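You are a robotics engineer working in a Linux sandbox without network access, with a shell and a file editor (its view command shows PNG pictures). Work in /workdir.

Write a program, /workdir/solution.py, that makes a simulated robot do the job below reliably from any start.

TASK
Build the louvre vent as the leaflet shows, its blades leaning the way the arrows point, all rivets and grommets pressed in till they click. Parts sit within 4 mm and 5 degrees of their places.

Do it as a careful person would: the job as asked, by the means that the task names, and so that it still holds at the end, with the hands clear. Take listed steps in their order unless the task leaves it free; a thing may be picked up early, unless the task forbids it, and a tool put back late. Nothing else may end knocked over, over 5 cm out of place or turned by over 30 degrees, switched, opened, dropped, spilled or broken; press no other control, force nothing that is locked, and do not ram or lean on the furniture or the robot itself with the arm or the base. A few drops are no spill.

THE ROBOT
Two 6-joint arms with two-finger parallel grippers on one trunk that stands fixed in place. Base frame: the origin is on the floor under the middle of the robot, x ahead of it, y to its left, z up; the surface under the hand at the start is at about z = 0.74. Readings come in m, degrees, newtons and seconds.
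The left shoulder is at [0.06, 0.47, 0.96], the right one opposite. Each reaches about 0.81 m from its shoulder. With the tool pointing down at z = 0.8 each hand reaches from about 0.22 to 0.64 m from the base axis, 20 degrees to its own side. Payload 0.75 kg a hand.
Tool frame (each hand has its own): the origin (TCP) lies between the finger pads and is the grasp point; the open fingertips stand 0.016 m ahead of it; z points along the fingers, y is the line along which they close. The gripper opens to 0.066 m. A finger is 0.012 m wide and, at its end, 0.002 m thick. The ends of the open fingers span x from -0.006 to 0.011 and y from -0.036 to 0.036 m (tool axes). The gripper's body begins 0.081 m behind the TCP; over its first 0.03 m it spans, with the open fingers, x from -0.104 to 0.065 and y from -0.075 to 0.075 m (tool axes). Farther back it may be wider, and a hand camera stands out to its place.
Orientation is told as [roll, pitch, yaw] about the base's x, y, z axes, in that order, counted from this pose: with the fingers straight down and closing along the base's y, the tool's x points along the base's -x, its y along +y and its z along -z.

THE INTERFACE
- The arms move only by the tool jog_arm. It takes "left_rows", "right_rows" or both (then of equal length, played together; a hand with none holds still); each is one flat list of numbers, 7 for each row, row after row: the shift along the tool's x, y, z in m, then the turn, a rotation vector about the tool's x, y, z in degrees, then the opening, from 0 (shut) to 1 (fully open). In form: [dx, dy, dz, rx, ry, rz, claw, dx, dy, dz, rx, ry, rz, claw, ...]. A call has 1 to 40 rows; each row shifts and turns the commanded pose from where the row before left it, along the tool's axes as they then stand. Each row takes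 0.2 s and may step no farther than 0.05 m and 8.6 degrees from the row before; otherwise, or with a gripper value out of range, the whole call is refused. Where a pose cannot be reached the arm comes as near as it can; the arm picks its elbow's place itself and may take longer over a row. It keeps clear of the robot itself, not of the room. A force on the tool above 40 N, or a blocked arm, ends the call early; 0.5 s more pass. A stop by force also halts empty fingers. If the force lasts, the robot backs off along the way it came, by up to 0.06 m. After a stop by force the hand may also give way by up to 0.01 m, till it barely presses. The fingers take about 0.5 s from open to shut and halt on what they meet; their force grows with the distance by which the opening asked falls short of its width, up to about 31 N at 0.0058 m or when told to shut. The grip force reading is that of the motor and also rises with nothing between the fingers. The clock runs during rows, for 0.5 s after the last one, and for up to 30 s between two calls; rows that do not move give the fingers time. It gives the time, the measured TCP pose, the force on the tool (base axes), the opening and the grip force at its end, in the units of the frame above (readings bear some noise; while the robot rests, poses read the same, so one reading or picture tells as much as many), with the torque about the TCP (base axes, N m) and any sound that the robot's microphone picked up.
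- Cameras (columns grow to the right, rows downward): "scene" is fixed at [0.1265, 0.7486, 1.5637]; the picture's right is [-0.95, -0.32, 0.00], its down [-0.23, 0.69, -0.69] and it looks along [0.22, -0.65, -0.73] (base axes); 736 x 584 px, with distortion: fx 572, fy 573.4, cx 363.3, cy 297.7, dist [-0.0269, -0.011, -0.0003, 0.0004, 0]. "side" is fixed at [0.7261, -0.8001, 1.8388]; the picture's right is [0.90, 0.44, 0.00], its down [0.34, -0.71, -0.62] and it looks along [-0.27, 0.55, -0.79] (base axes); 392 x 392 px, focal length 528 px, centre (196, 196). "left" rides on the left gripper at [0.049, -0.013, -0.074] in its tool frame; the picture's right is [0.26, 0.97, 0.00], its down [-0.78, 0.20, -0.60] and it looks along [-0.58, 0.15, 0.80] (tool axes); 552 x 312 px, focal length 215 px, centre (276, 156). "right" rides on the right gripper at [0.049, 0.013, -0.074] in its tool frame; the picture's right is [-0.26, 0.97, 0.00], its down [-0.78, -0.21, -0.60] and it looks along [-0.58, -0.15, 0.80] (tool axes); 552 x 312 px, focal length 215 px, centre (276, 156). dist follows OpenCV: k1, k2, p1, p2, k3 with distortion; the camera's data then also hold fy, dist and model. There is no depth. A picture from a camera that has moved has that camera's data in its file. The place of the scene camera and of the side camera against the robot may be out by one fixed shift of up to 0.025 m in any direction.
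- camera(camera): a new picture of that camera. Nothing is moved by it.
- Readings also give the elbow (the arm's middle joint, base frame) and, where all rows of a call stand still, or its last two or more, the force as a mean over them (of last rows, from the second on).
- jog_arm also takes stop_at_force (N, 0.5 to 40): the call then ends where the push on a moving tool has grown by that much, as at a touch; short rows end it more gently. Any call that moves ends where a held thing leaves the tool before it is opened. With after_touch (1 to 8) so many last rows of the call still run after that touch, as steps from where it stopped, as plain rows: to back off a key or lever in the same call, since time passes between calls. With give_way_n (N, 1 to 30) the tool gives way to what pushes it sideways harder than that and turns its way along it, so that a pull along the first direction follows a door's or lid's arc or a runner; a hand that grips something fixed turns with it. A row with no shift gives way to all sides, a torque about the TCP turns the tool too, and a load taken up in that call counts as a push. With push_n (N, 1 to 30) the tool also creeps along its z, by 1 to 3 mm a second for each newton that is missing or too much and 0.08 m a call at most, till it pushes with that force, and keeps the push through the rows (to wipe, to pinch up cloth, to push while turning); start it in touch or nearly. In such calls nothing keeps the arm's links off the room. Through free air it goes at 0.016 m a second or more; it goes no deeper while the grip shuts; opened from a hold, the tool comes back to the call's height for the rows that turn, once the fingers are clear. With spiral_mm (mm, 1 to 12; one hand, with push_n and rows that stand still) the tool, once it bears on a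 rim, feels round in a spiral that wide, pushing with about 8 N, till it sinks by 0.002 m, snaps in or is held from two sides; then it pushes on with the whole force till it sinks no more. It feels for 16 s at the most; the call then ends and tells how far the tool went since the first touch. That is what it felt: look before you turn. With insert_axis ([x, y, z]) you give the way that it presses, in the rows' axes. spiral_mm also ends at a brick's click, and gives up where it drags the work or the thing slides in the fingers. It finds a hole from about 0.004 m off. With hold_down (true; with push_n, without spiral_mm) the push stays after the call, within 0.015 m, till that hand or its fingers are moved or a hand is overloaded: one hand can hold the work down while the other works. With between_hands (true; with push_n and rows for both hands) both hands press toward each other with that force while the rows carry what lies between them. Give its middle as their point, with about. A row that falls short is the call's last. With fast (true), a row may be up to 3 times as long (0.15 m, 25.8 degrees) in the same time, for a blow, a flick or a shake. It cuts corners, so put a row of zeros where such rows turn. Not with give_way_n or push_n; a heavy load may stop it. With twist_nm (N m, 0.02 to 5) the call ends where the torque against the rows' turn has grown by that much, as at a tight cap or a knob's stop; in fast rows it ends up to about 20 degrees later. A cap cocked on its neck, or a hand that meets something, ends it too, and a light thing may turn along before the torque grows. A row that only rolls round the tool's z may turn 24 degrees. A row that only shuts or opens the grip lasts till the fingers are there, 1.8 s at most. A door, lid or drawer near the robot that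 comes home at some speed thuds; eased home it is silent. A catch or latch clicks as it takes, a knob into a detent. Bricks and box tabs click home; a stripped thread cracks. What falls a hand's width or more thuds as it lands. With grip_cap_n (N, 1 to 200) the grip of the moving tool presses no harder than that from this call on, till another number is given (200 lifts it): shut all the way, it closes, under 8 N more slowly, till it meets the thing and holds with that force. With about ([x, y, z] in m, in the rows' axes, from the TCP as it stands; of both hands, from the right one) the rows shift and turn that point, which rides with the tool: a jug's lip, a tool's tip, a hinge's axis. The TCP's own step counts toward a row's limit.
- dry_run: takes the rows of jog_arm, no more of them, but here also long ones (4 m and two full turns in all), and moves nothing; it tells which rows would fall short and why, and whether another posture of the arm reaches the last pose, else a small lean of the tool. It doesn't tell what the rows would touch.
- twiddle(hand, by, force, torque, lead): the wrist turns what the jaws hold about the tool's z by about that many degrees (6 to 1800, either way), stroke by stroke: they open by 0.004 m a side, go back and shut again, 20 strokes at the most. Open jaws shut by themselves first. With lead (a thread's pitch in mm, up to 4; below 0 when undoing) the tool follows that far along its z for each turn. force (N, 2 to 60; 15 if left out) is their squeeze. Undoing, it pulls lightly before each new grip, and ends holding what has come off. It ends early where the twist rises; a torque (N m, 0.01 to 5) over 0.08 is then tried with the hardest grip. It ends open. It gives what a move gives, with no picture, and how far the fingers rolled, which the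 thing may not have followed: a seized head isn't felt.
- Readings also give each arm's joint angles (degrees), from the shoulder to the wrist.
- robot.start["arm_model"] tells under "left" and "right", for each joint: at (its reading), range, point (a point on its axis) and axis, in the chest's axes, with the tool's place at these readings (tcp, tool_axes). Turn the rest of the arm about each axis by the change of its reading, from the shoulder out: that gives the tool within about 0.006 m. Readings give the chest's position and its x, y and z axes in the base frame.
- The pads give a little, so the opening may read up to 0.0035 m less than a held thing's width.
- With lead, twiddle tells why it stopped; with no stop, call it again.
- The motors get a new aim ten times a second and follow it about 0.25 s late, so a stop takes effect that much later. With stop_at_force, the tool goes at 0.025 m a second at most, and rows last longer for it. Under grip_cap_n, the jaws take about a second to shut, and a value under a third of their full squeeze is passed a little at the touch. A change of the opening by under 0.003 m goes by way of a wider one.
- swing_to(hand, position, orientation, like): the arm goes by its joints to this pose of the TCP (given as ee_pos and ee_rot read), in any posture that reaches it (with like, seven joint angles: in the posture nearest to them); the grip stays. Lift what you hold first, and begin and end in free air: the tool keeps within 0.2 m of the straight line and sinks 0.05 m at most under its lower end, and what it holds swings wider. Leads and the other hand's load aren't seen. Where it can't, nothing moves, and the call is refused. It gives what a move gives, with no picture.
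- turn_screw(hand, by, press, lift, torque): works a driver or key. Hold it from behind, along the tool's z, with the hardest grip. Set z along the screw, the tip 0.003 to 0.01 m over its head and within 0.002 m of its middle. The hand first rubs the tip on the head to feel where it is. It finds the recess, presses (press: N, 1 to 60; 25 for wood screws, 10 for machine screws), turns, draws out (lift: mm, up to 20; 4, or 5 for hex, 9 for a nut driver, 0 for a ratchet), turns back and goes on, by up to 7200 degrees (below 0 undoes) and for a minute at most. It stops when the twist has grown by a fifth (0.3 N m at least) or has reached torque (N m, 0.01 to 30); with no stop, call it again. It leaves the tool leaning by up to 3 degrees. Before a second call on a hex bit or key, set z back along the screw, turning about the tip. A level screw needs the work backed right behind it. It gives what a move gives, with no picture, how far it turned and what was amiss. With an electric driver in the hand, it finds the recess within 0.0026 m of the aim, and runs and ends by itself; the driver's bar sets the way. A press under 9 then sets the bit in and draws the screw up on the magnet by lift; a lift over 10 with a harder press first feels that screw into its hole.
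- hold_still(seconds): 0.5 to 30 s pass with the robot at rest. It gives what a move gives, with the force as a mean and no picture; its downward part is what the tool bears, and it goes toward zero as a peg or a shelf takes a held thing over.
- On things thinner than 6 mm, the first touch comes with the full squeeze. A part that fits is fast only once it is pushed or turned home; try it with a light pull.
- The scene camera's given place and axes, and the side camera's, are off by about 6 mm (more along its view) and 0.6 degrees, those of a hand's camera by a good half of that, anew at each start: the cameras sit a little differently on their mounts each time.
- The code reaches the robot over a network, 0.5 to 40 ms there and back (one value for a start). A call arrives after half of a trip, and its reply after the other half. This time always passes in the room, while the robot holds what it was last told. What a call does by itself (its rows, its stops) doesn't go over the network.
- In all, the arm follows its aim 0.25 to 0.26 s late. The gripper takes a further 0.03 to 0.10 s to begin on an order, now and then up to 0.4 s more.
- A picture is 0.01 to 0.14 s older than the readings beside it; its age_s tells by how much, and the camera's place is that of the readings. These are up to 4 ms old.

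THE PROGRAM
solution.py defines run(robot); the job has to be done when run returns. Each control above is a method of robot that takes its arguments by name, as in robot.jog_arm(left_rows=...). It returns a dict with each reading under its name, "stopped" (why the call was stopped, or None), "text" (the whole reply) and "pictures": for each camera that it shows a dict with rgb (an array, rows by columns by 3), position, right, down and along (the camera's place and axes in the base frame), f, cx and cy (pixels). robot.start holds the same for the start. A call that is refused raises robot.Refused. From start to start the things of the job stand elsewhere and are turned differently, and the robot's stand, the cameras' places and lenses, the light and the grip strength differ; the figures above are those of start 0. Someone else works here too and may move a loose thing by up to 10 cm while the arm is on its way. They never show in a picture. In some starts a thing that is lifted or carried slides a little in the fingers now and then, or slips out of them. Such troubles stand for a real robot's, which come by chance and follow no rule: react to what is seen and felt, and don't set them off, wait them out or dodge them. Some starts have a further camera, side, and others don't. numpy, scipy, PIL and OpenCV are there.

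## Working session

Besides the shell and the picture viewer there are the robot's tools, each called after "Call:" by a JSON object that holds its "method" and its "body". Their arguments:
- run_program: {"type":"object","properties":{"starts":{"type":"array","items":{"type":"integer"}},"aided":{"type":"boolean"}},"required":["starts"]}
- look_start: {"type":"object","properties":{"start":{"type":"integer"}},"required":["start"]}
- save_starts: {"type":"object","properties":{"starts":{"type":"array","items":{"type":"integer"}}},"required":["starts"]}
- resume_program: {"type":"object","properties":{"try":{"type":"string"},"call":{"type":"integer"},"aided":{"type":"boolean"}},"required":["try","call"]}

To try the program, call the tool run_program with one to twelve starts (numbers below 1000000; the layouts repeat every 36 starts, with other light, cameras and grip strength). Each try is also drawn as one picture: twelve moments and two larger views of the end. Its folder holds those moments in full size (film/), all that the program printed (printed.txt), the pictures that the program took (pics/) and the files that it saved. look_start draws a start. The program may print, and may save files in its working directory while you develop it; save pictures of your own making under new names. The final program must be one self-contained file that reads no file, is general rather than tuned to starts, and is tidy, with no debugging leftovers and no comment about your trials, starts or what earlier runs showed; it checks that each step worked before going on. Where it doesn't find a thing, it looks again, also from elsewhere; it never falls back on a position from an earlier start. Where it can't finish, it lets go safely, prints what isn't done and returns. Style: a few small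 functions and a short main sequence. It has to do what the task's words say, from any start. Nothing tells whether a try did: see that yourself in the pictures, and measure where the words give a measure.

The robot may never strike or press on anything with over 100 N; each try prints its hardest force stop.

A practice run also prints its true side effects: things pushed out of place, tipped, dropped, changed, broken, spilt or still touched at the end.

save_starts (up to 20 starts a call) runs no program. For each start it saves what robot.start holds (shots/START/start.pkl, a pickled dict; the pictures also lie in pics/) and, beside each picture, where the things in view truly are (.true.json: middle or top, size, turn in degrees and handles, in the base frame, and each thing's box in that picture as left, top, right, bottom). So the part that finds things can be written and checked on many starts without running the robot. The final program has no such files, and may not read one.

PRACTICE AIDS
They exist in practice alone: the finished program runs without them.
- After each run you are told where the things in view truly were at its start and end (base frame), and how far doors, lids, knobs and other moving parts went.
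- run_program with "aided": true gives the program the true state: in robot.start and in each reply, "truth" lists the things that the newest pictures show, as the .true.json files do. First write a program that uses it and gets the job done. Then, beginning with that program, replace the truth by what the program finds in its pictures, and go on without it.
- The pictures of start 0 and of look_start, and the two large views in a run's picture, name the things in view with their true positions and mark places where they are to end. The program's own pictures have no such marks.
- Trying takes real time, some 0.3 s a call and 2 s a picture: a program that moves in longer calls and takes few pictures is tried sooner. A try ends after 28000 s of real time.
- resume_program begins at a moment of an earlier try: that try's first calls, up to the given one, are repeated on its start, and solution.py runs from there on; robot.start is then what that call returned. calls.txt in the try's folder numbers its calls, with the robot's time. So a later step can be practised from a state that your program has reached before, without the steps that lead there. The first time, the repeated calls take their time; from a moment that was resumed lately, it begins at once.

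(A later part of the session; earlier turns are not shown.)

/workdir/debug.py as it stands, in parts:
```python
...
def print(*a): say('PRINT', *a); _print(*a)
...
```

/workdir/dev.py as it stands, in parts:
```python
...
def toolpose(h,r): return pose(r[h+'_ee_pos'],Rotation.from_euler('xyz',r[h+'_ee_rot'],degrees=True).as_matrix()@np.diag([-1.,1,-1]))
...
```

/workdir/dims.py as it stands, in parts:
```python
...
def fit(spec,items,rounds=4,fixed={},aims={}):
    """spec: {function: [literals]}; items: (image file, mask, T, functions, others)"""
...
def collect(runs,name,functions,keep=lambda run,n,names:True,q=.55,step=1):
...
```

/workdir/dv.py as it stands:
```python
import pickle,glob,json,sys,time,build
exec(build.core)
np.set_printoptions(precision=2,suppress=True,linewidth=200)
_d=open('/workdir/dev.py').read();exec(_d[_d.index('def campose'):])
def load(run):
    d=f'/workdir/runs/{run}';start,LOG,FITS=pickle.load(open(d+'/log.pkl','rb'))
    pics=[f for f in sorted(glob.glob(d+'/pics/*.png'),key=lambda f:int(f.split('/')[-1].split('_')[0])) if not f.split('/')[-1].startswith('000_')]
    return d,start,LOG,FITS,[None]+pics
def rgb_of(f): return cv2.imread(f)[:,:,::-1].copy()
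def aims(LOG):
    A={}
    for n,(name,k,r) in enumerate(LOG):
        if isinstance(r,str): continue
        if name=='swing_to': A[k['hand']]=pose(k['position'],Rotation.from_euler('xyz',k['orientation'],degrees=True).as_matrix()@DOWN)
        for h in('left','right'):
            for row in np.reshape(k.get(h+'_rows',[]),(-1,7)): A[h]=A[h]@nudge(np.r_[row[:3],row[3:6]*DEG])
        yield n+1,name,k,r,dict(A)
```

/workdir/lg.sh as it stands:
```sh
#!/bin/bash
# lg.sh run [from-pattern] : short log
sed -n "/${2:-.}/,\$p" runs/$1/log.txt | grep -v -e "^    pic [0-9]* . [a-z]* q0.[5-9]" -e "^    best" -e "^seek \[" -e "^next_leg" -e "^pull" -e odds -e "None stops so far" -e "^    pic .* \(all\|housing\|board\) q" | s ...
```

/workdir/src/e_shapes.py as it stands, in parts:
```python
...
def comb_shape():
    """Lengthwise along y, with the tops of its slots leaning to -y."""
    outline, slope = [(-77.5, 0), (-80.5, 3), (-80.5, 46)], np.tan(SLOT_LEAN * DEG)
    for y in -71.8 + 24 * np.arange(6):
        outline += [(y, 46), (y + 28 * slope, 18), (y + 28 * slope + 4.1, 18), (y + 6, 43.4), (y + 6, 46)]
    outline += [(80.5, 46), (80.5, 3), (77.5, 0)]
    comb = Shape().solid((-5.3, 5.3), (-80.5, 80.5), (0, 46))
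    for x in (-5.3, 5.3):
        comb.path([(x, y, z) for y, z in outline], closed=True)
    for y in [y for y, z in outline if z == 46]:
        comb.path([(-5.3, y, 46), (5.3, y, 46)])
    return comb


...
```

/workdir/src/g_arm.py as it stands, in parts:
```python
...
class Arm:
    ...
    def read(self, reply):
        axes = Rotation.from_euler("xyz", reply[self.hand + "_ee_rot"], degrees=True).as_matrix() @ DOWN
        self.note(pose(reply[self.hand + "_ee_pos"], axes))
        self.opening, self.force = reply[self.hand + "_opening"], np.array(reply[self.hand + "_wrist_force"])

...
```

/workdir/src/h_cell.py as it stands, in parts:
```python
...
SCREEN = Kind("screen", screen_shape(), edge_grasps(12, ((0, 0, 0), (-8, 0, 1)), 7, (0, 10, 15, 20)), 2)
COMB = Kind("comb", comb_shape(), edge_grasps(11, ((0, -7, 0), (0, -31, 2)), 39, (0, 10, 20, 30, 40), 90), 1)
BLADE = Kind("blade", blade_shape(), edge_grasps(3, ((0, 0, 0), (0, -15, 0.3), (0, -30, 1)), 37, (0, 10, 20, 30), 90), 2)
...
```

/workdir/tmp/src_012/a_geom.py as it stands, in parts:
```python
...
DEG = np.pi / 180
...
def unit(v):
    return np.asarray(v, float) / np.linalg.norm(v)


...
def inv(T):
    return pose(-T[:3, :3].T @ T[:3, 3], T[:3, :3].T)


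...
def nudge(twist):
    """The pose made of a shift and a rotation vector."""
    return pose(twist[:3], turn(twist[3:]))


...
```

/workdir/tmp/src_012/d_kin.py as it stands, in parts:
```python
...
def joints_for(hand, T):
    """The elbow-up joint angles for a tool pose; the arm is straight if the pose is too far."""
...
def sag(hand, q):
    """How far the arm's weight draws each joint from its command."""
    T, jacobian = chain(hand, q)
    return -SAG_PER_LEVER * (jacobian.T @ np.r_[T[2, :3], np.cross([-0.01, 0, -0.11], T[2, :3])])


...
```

View /workdir/tmp/b.png

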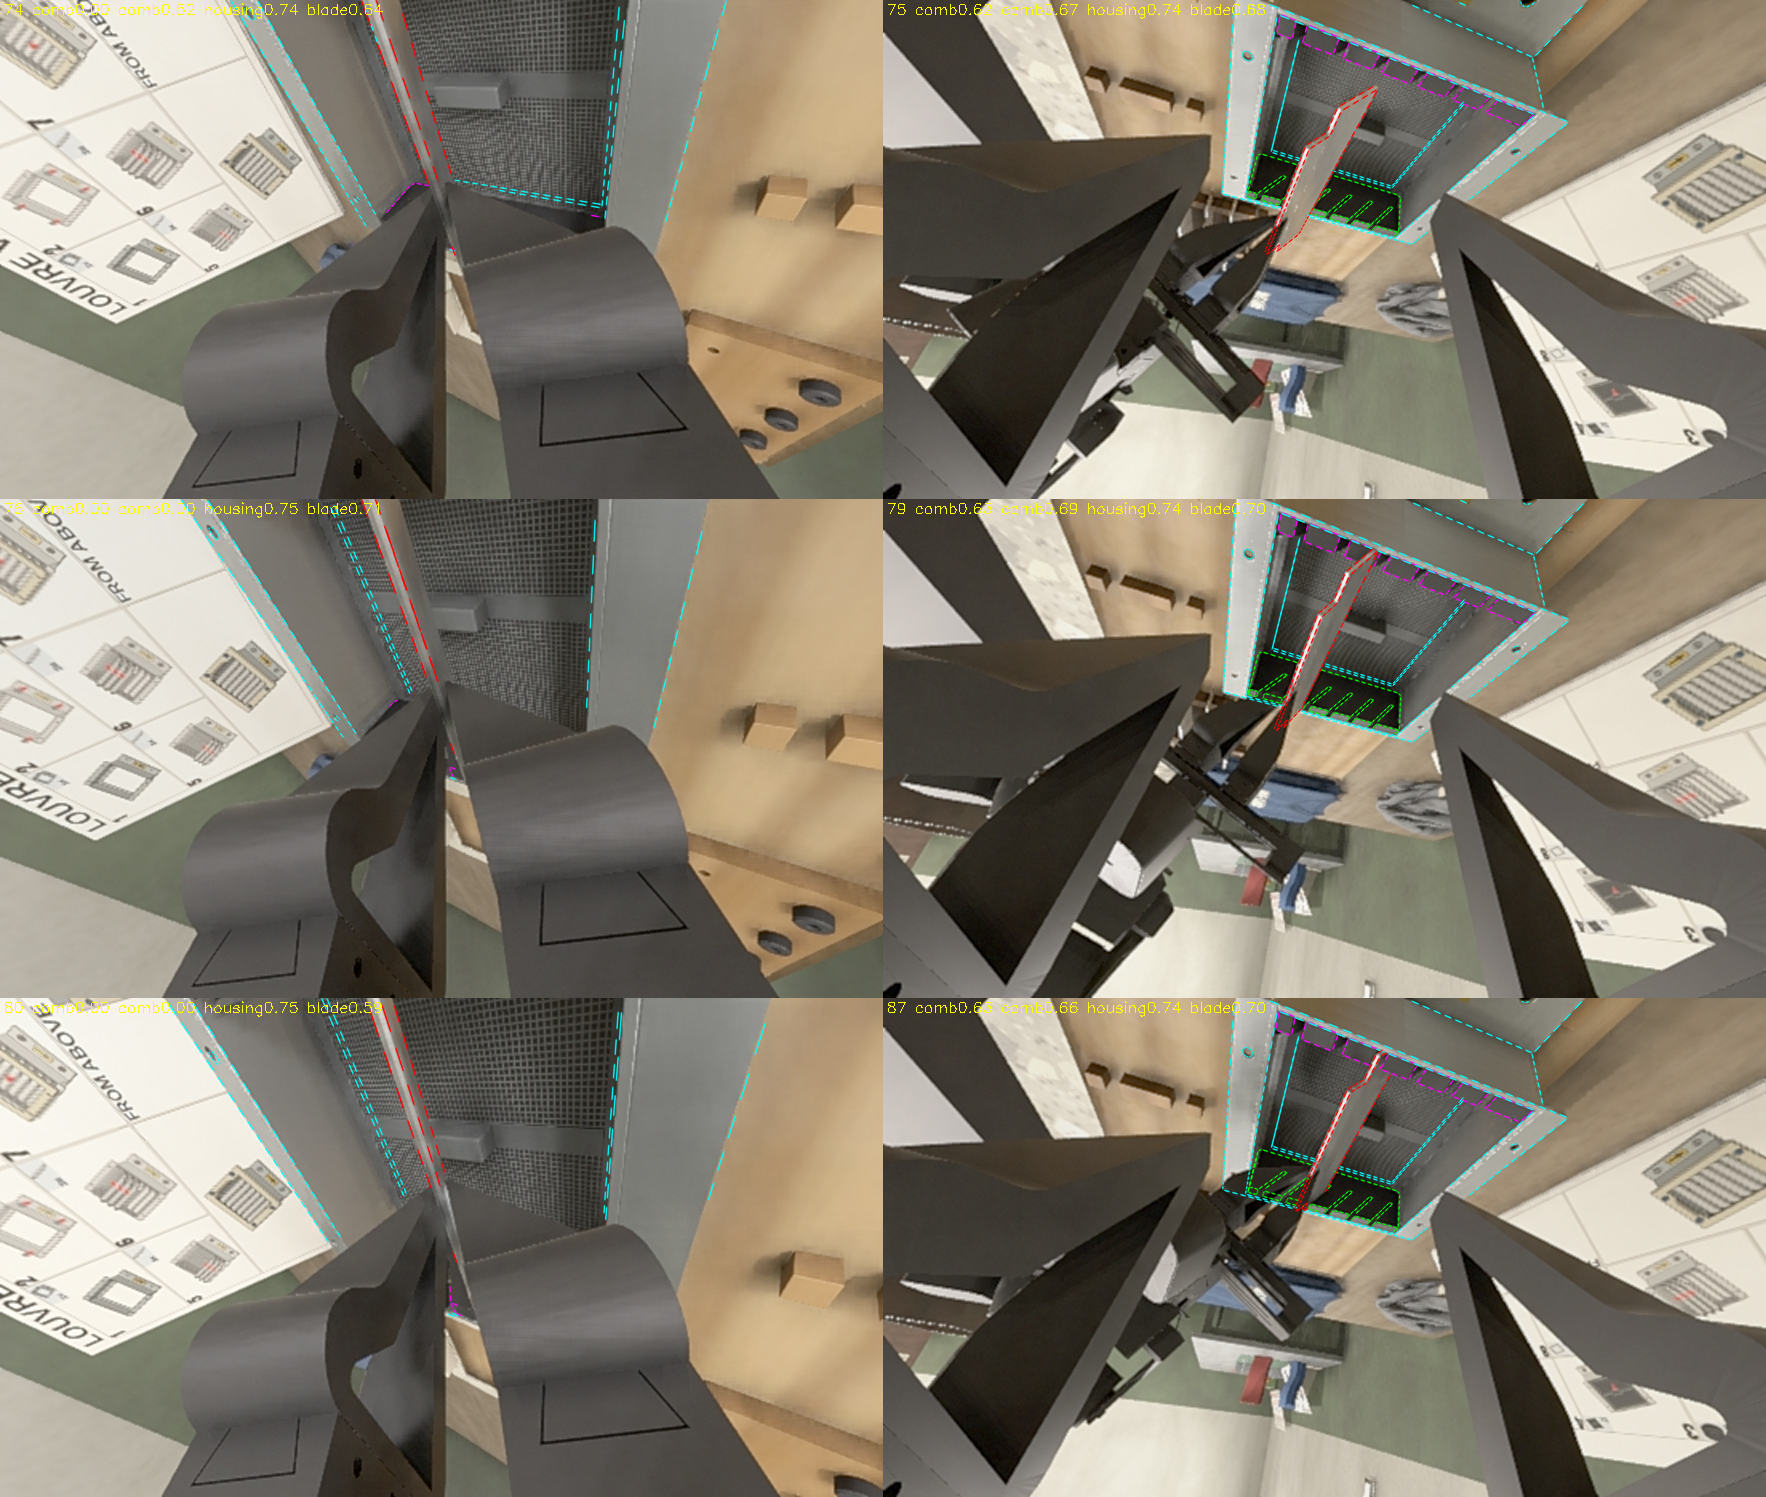

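```bash
cd /workdir && for s in 0 8 13 22; do echo == $s; ./lg.sh 013_start$s "next_move.*blade" | grep -e "next_move" -e WIDE -e "at 34" -e "at 27" -e lined -e sits -e TROUBLE | sed '/next_move.*frame/,$d' | sed 's/next_move \[[^]]*\]/>>/; s/cost.*to//; s/final.*//; s/lined \[[^]]*\]/L/; s/sits \[[^]]*\]/S/; s/ F .*//' | cut -c1-70 | head -48; done
```

```text
== 0
== 8
== 13
>> blade right  [-0.3 0 31.5] 
 pic 89 r comb WIDE q0.38/0.56 [0.5 0.7 -3.7 -0.2 0.3 0.1]
 L [-1 0.3 0 0 0.2 0.1]
 at 34 lag 2.1 [1.7 3.1 3.4 0.3 -0.5 0]
 pic 97 r blade WIDE q0.61/0.70 [7.5 2.9 -0.4 4.2 -9.1 0.3]
 at 27 lag 8.2 [6.2 4.4 6.1 3.2 -9.4 3.1]
 pic 100 l blade WIDE q0.45/0.59 [-5 -0.3 1.8 -1.1 5.6 -0.2]
 at 27 lag 3.8 [-1.4 -0.6 1.5 -0.9 6.2 -0.7]
 pic 101 r blade WIDE q0.57/0.71 [5.6 2 -0.5 3.1 -6.7 -0.2]
 L [0 0.1 0.7 0.1 0 -0.1] aside [-0.4 0.3]
 pic 104 l blade WIDE q0.51/0.60 [-6.3 1 0.9 -0.7 7.6 -0.6]
 at 34 lag 8.8 [-5.7 1.5 3.9 -1 8.5 -1]
 pic 106 l blade WIDE q0.55/0.62 [3.5 2.1 0 0.7 -3.8 0.1]
 at 34 lag -6.8 [6 1 -6.9 1.2 -3.1 1]
 pic 107 r blade WIDE q0.47/0.70 [4.3 1.5 -0.2 2.2 -5.1 -0.3]
 at 27 lag 2.7 [4.8 1.1 3.6 1.3 -4.9 1]
 pic 110 l blade WIDE q0.49/0.61 [-4.6 0.3 2 -0.9 5.3 -0.2]
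S True blade [-0.2 0.1 2.1 -0.1 -0.1 0.3]
>> blade right  [-25.9 0 31.5] 
 L [0.3 -0.2 -0.4 -0.1 0 -0.2]
 at 34 lag 2.6 [1.1 3.5 2.6 0.8 -0.4 0.2]
 at 27 lag 6.4 [1 5.3 4.9 1.8 -0.6 0.8]
 at 27 lag 3.6 [3.3 2.3 2.8 2 -0.3 0.8]
 L [0 0.2 0.6 -0.3 -0.1 0.1] aside [-0.4 0.3]
 at 34 lag 2.6 [1.5 3.8 1.7 1.1 0.1 0.7]
 at 27 lag 5.3 [1.7 4.2 3.3 2.3 0.1 0.8]
 at 27 lag 1.3 [5.1 0.8 0.4 2.4 0.5 1.1]
 pic 142 l blade WIDE q0.53/0.61 [0.5 -1 -0.2 -0.7 -1.1 2]
 pic 145 r comb WIDE q0.40/0.70 [0 -1.1 0.3 -0.1 -10.6 -0.5]
 L [0 -0.7 -0.6 -0.1 0.1 0.2] aside [0.1 -0.7]
 at 34 lag 2.3 [0.6 3.2 1.1 1 0.2 0.4]
 at 27 lag 4.1 [-0.8 3.3 3 0.8 0.1 0.2]
 pic 152 l blade WIDE q0.37/0.56 [-3.7 4.4 -1.7 6.2 8.3 6]
 pic 151 r blade WIDE q0.46/0.71 [4.2 1 -1.6 2.1 -3.9 -4.7]
 at 27 lag 11.7 [1.9 9.3 -1.3 6.4 4.4 6.1]
 pic 153 r blade WIDE q0.56/0.69 [1.8 4.9 -0.5 -1.6 -4.5 -1.3]
 L [2.4 1.5 2.4 0.1 -0.1 0] aside [0.5 0.7]
 at 34 lag 3.1 [2.7 2.4 1.2 1.7 -1.2 1.6]
 at 34 lag -3.0 [4.3 -1.7 -2.1 -0.9 -0.3 -0.1]
 at 27 lag 1.0 [3 0 1.5 -0.9 -0.4 -0.5]
 pic 167 r blade WIDE q0.63/0.69 [-1.4 -5.5 1.7 -8.6 0.6 1.5]
 L [-1.5 -0.5 -0.4 0 0.1 -0.1] aside [-1 -0.2]
TROUBLE [394 t563] put the blade does not go in
 L [-1.2 -0.2 -0.3 -0.2 0.3 0]
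>> blade right  [-25.9 0 31.5] 
 L [-0.2 -0.3 -1.5 -0.3 -0.1 0.2]
 at 34 lag 3.5 [1.2 1.7 4.2 0.5 -0.5 0.2]
 at 34 lag 0.5 [2.6 -1.1 2.3 -0.2 -0.9 0.5]
== 22
>> blade right  [-1.1 0 31.5] 
 pic 78 r comb WIDE q0.49/0.55 [1.5 0 0 -0.2 1 1]
 L [0.8 -0.1 -0.9 -0.2 -0.2 -0.2]
 at 34 lag 1.4 [1.1 1 1.8 0.4 -0.1 0.1]
 at 27 lag 1.8 [1.5 1.4 2.3 0.4 0 0.3]
S True blade [1.8 0 1.1 0.3 -1 0.4]
>> blade right  [-25 0.2 31.5] 
 pic 91 r comb WIDE q0.44/0.55 [0.2 0.9 -2.3 -0.7 0.1 0.1]
 L [0.5 0.4 1.2 -0.1 -0.2 0]
 at 34 lag 1.7 [-0.1 0.2 1.5 0.4 -0.1 -0.1]
 at 27 lag 2.0 [0.2 1 1.9 0.5 0.1 0]
S True blade [1.5 0 0.9 0.6 -0.8 0.3]
>> blade right  [-48.7 0.1 31.5] 
 L [0.3 0.1 0.9 -0.2 -0.2 0]
 at 34 lag 0.6 [0.4 0.6 0.5 0.3 0 0.1]
 at 27 lag 2.0 [0.2 0.4 1.1 0.7 0.1 0.4]
S True blade [0.9 0.2 1 0.5 -0.6 0.1]
>> blade right  [71.2 0 31.5] 
 L [0.4 -0.5 -0.9 -0.1 0 -0.3]
 at 34 lag 1.1 [-0.2 0 0.6 0.3 -0.2 0.1]
 at 27 lag 1.7 [-0.3 -0.3 1.1 0.5 -0.2 0.1]
S True blade [0.5 -0.2 2.4 -0.1 -1.4 0.1]
>> blade right  [46.5 -0.1 31.5] 
 pic 142 r blade WIDE q0.51/0.67 [-1.3 -2.3 -4.9 -3.6 2.5 0]
 pic 144 r blade WIDE q0.63/0.70 [2 -0.9 -1.6 -1.4 -1.3 -0.8]
 L [0.2 -0.7 -1.3 -0.3 0 -0.2]
 at 34 lag 8.6 [-3 1.2 3.1 2 -0.3 2]
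 at 34 lag -0.5 [0.9 0.1 -0.5 0.2 -0.3 0.2]
 at 27 lag 2.9 [-1 0.2 2.3 0.1 -0.3 0.3]
 at 27 lag 0.7 [0.3 -0.1 0.7 0.1 -0.3 0.2]
S True blade [0.4 -0.1 0.8 0.9 -0.1 0.3]
>> blade right  [22.1 0 31.5] 
 L [0.5 -0.6 0 -0.1 -0.3 -0.1]
 at 34 lag -0.1 [0.7 -0.9 0.2 0 -1 0.1]
 at 27 lag -0.6 [1.7 0.4 -0.1 0.2 -0.4 0.3]
 pic 177 l comb WIDE q0.51/0.57 [-1.7 -0.8 -1.1 1.8 0.1 0.1]
S True blade [1.2 0.2 1.5 0.3 -0.8 0.3]
```

```bash
cd /workdir && export OMP_NUM_THREADS=1 OPENBLAS_NUM_THREADS=1 && awk '/next_move.*blade/{c++} c==2' runs/013_start13/log.txt | head -64 | cut -c1-120; grep "sits.*comb" runs/013_start13/log.txt
```

```text
next_move -> [call 266 t406] blade right cost 3.9 lean 10>37 from [ -96.  -285.5    0. ] to [-25.9   0.   31.5] final Tr
    pic 117 r all q0.59/0.59 [-0.8  1.7  0.9  0.1  0.3 -0. ]
    pic 117 r comb q0.15/0.37 [0. 0. 0. 0. 0. 0.]
    pic 117 r comb q0.62/0.64 [-0.  -0.2 -0.1 -0.  -0.   0. ]
    pic 117 r blade q0.68 [ 0.6 -0.3  0.1 -0.   0.3 -0. ]
    pic 118 r all q0.57/0.57 [-0.2  0.  -0.6 -0.1  0.1 -0. ]
    pic 118 r comb q0.12/0.35 [0. 0. 0. 0. 0. 0.]
    pic 118 r comb q0.61/0.61 [ 0.  -0.   0.1 -0.  -0.  -0. ]
    pic 118 r blade q0.71 [-0.   0.1  0.1 -0.  -0.   0. ]
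take_hold -> [call 276 t429] True blade opening 2.1 err [ 0.1  0.8 -0.2 -0.2  0.2  0.4] q [ 21.2  15.6 124.4  16.4  38.7
    pic 119 r all q0.71 [-0.4 -1.1 -0.4 -0.3  0.1 -0.3]
    pic 119 r comb q0.65 [ 0.2 -0.1 -0.1  0.  -0.1  0. ]
    pic 119 r housing q0.72 [ 0.1  0.   0.  -0.  -0.   0. ]
    pic 120 l all q0.69 [ 0.8 -0.3 -0.5  0.  -0.1  0.2]
    pic 120 l comb q0.57/0.62 [-0.2 -0.1 -0.  -0.1  0.2 -0. ]
    pic 120 l comb q0.63/0.63 [ 0.1 -0.1  0.  -0.   0.   0. ]
    pic 120 l housing q0.73 [ 0.  -0.1 -0.1  0.   0.  -0. ]
    pic 120 l blade q0.63/0.65 [ 0.4 -0.7 -0.4 -1.4 -0.6  0.1]
    pic 119 r blade q0.68 [-0.1  0.7 -0.2  0.8  0.1 -0.2]
    pic 121 r all q0.74 [-0.1  0.1 -0.2  0.  -0.  -0. ]
    pic 121 r comb q0.63 [ 0. -0. -0. -0. -0. -0.]
    pic 121 r housing q0.77 [-0.1 -0.   0.  -0.  -0.   0. ]
    pic 122 l all q0.69 [ 0.1  0.  -0.1  0.  -0.   0. ]
    pic 122 l comb q0.59/0.59 [-0.2 -0.  -0.  -0.   0.1  0. ]
    pic 122 l comb q0.63 [-0. -0. -0. -0.  0.  0.]
    pic 122 l housing q0.73 [ 0. -0. -0.  0.  0. -0.]
    pic 122 l blade q0.66 [-0.   0.4  0.1  0.2 -0.2  0.1]
    pic 121 r blade q0.69 [-0.1  0.2 -0.1  0.2  0.2 -0. ]
  lined [call 287 t451] [ 0.3 -0.2 -0.4 -0.1  0.  -0.2] aside [0. 0.] waist 54
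    pic 123 r all q0.74 [ 0.1  0.  -0.1  0.   0.  -0. ]
    pic 123 r comb q0.61/0.62 [ 0. -0. -0. -0. -0. -0.]
    pic 123 r housing q0.77 [ 0.  0. -0. -0. -0.  0.]
    pic 124 l all q0.70 [ 0.2  0.1  0.1 -0.  -0.   0. ]
    pic 124 l comb q0.60/0.60 [-0.1 -0.1  0.  -0.   0.1 -0. ]
    pic 124 l comb q0.66 [-0.  0. -0. -0.  0.  0.]
    pic 124 l housing q0.72 [ 0.  0. -0.  0.  0. -0.]
    pic 124 l blade q0.65 [ 0.1  0.2 -0.1  0.1 -0.2  0. ]
    pic 123 r blade q0.69 [-0.   0.2 -0.   0.2  0.1 -0. ]
  at 34 lag 2.6 [ 1.1  3.5  2.6  0.8 -0.4  0.2] F [-2. -4.  1.]
    pic 125 r all q0.74 [ 0.   0.   0.1  0.   0.  -0. ]
    pic 125 r comb q0.59/0.59 [ 0.  0. -0. -0.  0. -0.]
    pic 125 r housing q0.77 [ 0.1  0.  -0.  -0.  -0.   0. ]
    pic 126 l all q0.70 [ 0.1  0.1  0.   0.  -0.   0. ]
    pic 126 l comb q0.59/0.58 [-0.1 -0.  -0.  -0.   0.  -0. ]
    pic 126 l comb q0.64 [-0. -0. -0. -0.  0.  0.]
    pic 126 l housing q0.73 [ 0. -0. -0.  0.  0. -0.]
    pic 126 l blade q0.63 [ 0.2  0.   0.2  0.4 -0.3 -0.1]
    pic 125 r blade q0.69 [ 0.   0.9 -0.3  0.9 -0.  -0.1]
  at 27 lag 6.4 [ 1.   5.3  4.9  1.8 -0.6  0.8] F [-3. -3.  2.]
    pic 127 r all q0.74 [ 0.1  0.2 -0.1  0.   0.   0. ]
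    pic 127 r comb q0.48/0.49 [ 0. -0. -0. -0. -0. -0.]
    pic 127 r housing q0.76 [ 0.1  0.  -0.1 -0.  -0.   0. ]
    pic 128 l all q0.70 [ 0.1  0.   0.   0.  -0.   0. ]
    pic 128 l comb q0.58/0.59 [-0.2  0.  -0.  -0.   0.2 -0.1]
    pic 128 l comb q0.64 [ 0.  -0.1 -0.   0.   0.   0. ]
    pic 128 l housing q0.73 [-0. -0. -0.  0.  0. -0.]
    pic 128 l blade q0.66 [ 0.2  0.4  0.3  1.  -0.2 -0. ]
    pic 127 r blade q0.69 [-0.   1.1 -0.4  1.1  0.  -0.2]
  at 27 lag 3.6 [ 3.3  2.3  2.8  2.  -0.3  0.8] F [-2. -5.  2.]
    pic 129 r all q0.73 [-0.   0.2 -0.1  0.   0.  -0. ]
    pic 129 r comb q0.50/0.50 [ 0.1  0.  -0.  -0.  -0.  -0. ]
    pic 129 r housing q0.75 [-0.  0. -0. -0. -0.  0.]
    pic 130 l all q0.70 [-0.1 -0.1  0.1 -0.  -0.  -0. ]
    pic 130 l comb q0.58/0.59 [-0.1 -0.1 -0.  -0.   0.1 -0. ]
sits -> [call 168 t257] True comb [ 0.4  1.2  1.5  0.2 -0.6  0.1]
sits -> [call 208 t320] True comb [ 0.2  0.7  2.   0.3 -0.2 -0.2]
```

```bash
cd /workdir && cat > t.py <<'E'
exec(open('dv.py').read())
run,a,b,h=sys.argv[1],int(sys.argv[2]),int(sys.argv[3]),sys.argv[4]
d,start,LOG,FITS,pics=load(run);prev=None;A0=None
for n,name,k,r,A in aims(LOG):
    if name=='camera' or h+'_rows' not in k: continue
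    q=joints_for(h,toolpose(h,r));rows=np.reshape(k[h+'_rows'],(-1,7));T=A[h];T1=T@inv(nudge(np.r_[rows[-1,:3],rows[-1,3:6]*DEG]))
    if a<=n<=b: print(n,len(rows),'dq',(q-prev)/DEG,'lag',(joints_for(h,T1)+sag(h,q)-q)/DEG,'F',np.round(r[h+'_wrist_force']))
    prev=q
E
python3 t.py 013_start13 277 312 right; echo; python3 t.py 013_start22 235 262 right
```

```text
277 6 dq [ 0.04 -3.34 -0.7  -1.25  3.9   2.19] lag [-0.35 -0.76 -0.25  0.01 -0.16 -0.55] F [-2. -1. -2.]
278 28 dq [ 41.9   17.11 -32.44 -56.66  -1.1   77.25] lag [-0.14  0.73  1.15 -0.31 -0.81  0.43] F [ 1. -0. -1.]
282 5 dq [-0.24  1.21  1.54 -1.5  -2.4   2.18] lag [-0.39  0.77  1.   -0.49 -0.91  0.5 ] F [ 1.  2. -0.]
285 4 dq [-0.02  0.02  0.08 -0.25  0.14  0.19] lag [-0.33  0.92  0.96 -0.38 -0.87  0.62] F [-1. -2. -0.]
286 4 dq [ 0.04  0.23  0.16  0.26 -0.09  0.11] lag [-0.39  0.75  0.93 -0.65 -0.87  0.55] F [ 0. -2. -2.]
287 4 dq [-0.11 -0.02 -0.03 -0.4  -0.16  0.18] lag [-0.3  -1.01  1.   -0.3  -0.79  0.39] F [ 0.  0. -1.]
288 3 dq [-0.43  0.72 -0.45 -0.63 -1.03  0.44] lag [-0.34  0.87 -0.03 -0.1  -0.45  0.14] F [-2. -4.  1.]
291 4 dq [-0.37  0.88 -0.9   0.26 -0.13 -0.57] lag [-0.41  0.98  0.27 -0.09 -0.37 -0.11] F [-3. -3.  2.]
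294 4 dq [-0.09  0.77 -1.46  1.37  2.43 -1.37] lag [-0.41  0.95  0.48 -0.26 -0.39 -0.02] F [-2. -5.  2.]
297 3 dq [ 1.21  0.01 -1.69  1.27  3.87 -1.42] lag [-0.05  0.36  0.3  -0.08 -0.45  0.13] F [-1. -5.  0.]
298 2 dq [ 0.33 -0.22  0.5   0.3   0.67 -0.04] lag [ 0.07 -1.59  1.37 -0.09 -0.51  0.81] F [ 4.  6. -2.]
299 4 dq [-0.05 -0.17  0.26  0.13 -0.25 -0.35] lag [-0.13 -1.52  1.08 -0.49 -0.82  1.02] F [-0. -2. -1.]
300 4 dq [ 0.07 -0.1  -0.07 -0.07  0.08  0.44] lag [ 0.01 -1.66  1.19 -0.44 -0.95  0.63] F [-1.  0. -1.]
303 4 dq [ 0.3   0.23 -1.35  0.43  1.85 -0.06] lag [ 0.    0.93  0.07 -0.01 -0.31  0.53] F [ 0. -3. -2.]
304 4 dq [-0.04  0.15  0.14 -0.15 -0.02 -0.18] lag [-0.33  0.86  1.16 -0.23 -0.97  0.73] F [-0.  0. -1.]
305 3 dq [-0.55  0.89 -0.64  0.07 -1.13 -0.08] lag [-0.24  0.83  0.38 -0.6  -0.59  0.93] F [-3. -5.  2.]
308 4 dq [-0.19  1.11 -1.05 -0.54  0.77  0.71] lag [-0.25  0.97  0.43 -0.43 -0.2   0.43] F [-3. -7.  2.]
311 4 dq [ 0.02  1.32 -1.85 -0.06  2.9  -0.45] lag [-0.09  0.82  0.62 -0.31 -0.32 -0.01] F [-3. -5.  2.]

235 4 dq [-0.04 -0.05  0.21  0.33  0.21 -0.31] lag [-0.08 -0.04  0.16  0.11  0.19 -0.38] F [-2. -1. -0.]
236 3 dq [ 0.07  0.02 -0.05 -0.35  0.02  0.34] lag [-0.09 -0.36  0.01  0.3   0.02 -0.5 ] F [ 0. -0. -0.]
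237 6 dq [ 0.05 -2.96 -0.46 -0.78  3.02  1.27] lag [-0.08 -1.37 -0.4  -0.1   0.37 -0.09] F [ 1. -1. -0.]
238 25 dq [ 32.16  27.86 -53.41 -47.68  11.13  54.12] lag [ 0.11  0.83  0.55 -0.02 -0.33 -0.07] F [ 1. -0. -0.]
242 5 dq [-0.12  0.86  1.71  0.07 -2.45  1.04] lag [-0.15  0.68  0.73  0.19 -0.47 -0.01] F [-2. -6. -2.]
245 4 dq [ 0.13  0.55 -1.2  -0.02  1.28 -0.41] lag [ 0.07  0.62  0.16  0.38 -0.19 -0.17] F [1. 1. 0.]
246 3 dq [-0.5   0.55 -0.06  0.19 -0.84 -0.05] lag [-0.09  0.84 -0.1   0.18 -0.34 -0.25] F [-4. -6. -0.]
249 4 dq [-0.38  0.99 -0.83  0.01 -0.28 -0.16] lag [-0.13  0.77  0.06  0.12 -0.36 -0.4 ] F [-6. -8.  1.]
252 4 dq [-0.45  1.42 -1.13 -0.34 -0.46 -0.31] lag [-0.14  0.61  0.31  0.05 -0.32 -0.1 ] F [-4. -8. -1.]
255 4 dq [-0.44  0.8  -0.3  -0.19 -0.82  0.1 ] lag [-0.09  0.93 -0.22  0.07  0.09  0.06] F [-2. -6.  1.]
258 2 dq [-0.19  0.49 -0.52  0.13  0.54 -0.06] lag [-0.23  0.86  0.09  0.15  0.24  0.06] F [-4. -6.  0.]
261 3 dq [-0.08  0.08 -0.11 -0.04  0.06  0.25] lag [-0.15  0.78  0.2   0.18  0.18 -0.18] F [-1. -4.  1.]
262 6 dq [ 1.42 -2.63  2.07 -0.15  1.5   0.69] lag [ 0.07 -1.96  0.63  0.42  0.12  0.01] F [ 2.  4. -0.]
```

```bash
cd /workdir && export OMP_NUM_THREADS=1 OPENBLAS_NUM_THREADS=1 && cat > t.py <<'E'
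exec(open('dims.py').read())
for s in (3,22):
    d,start,LOG,FITS,pics=load(f'013_start{s}')
    T=[r['truth'] for n,k,r in LOG if not isinstance(r,str) and r.get('truth')]
    print(len(T))
    for t in (T[-40] if T else []): print(t['name'],t['centre'],t['yaw'],t['tilt'])
import re
SRC=SRC.replace('SLOT_LEAN * DEG','36.001 * DEG')
runs=[f'013_start{s}' for s in(0,3,8,13,15,22,34)]
it=[x for x in collect(runs,'comb',['comb_shape'],q=.6,step=1) if abs(unit(inv(x[2])[:3,3]-[0,0,.03])[0])>.45];print(len(it))
fit({'comb_shape':['80.5','46','71.8','24','28','18','4.1','6','43.4','5.3','36.001']},it[::2],6)
E
time python3 t.py; cat runs/013_start3/printed.txt | tail -5
```

```text
0
0
391
round 0 quality 0.471 196
round 1 quality 0.4726 196
round 2 quality 0.5037 196
round 3 quality 0.5036 196
round 4 quality 0.5036 196
round 5 quality 0.5036 196
comb_shape 80.5>80.8 46>46.2 71.8>71.2 24>23.9 28>28.0(±1.5) 18>18.6(±0.3) 4.1>3.9(±0.3) 6>5.7 43.4>45.3(±0.4) 5.3>5.2 36.001>36.0(±1.4)
Not done, because the rivet is not where it was: fit rivets
calls 639 pics 240 sim 1088.1 cpu 196
real	0m16.934s
user	0m16.200s
sys	0m0.585s
```

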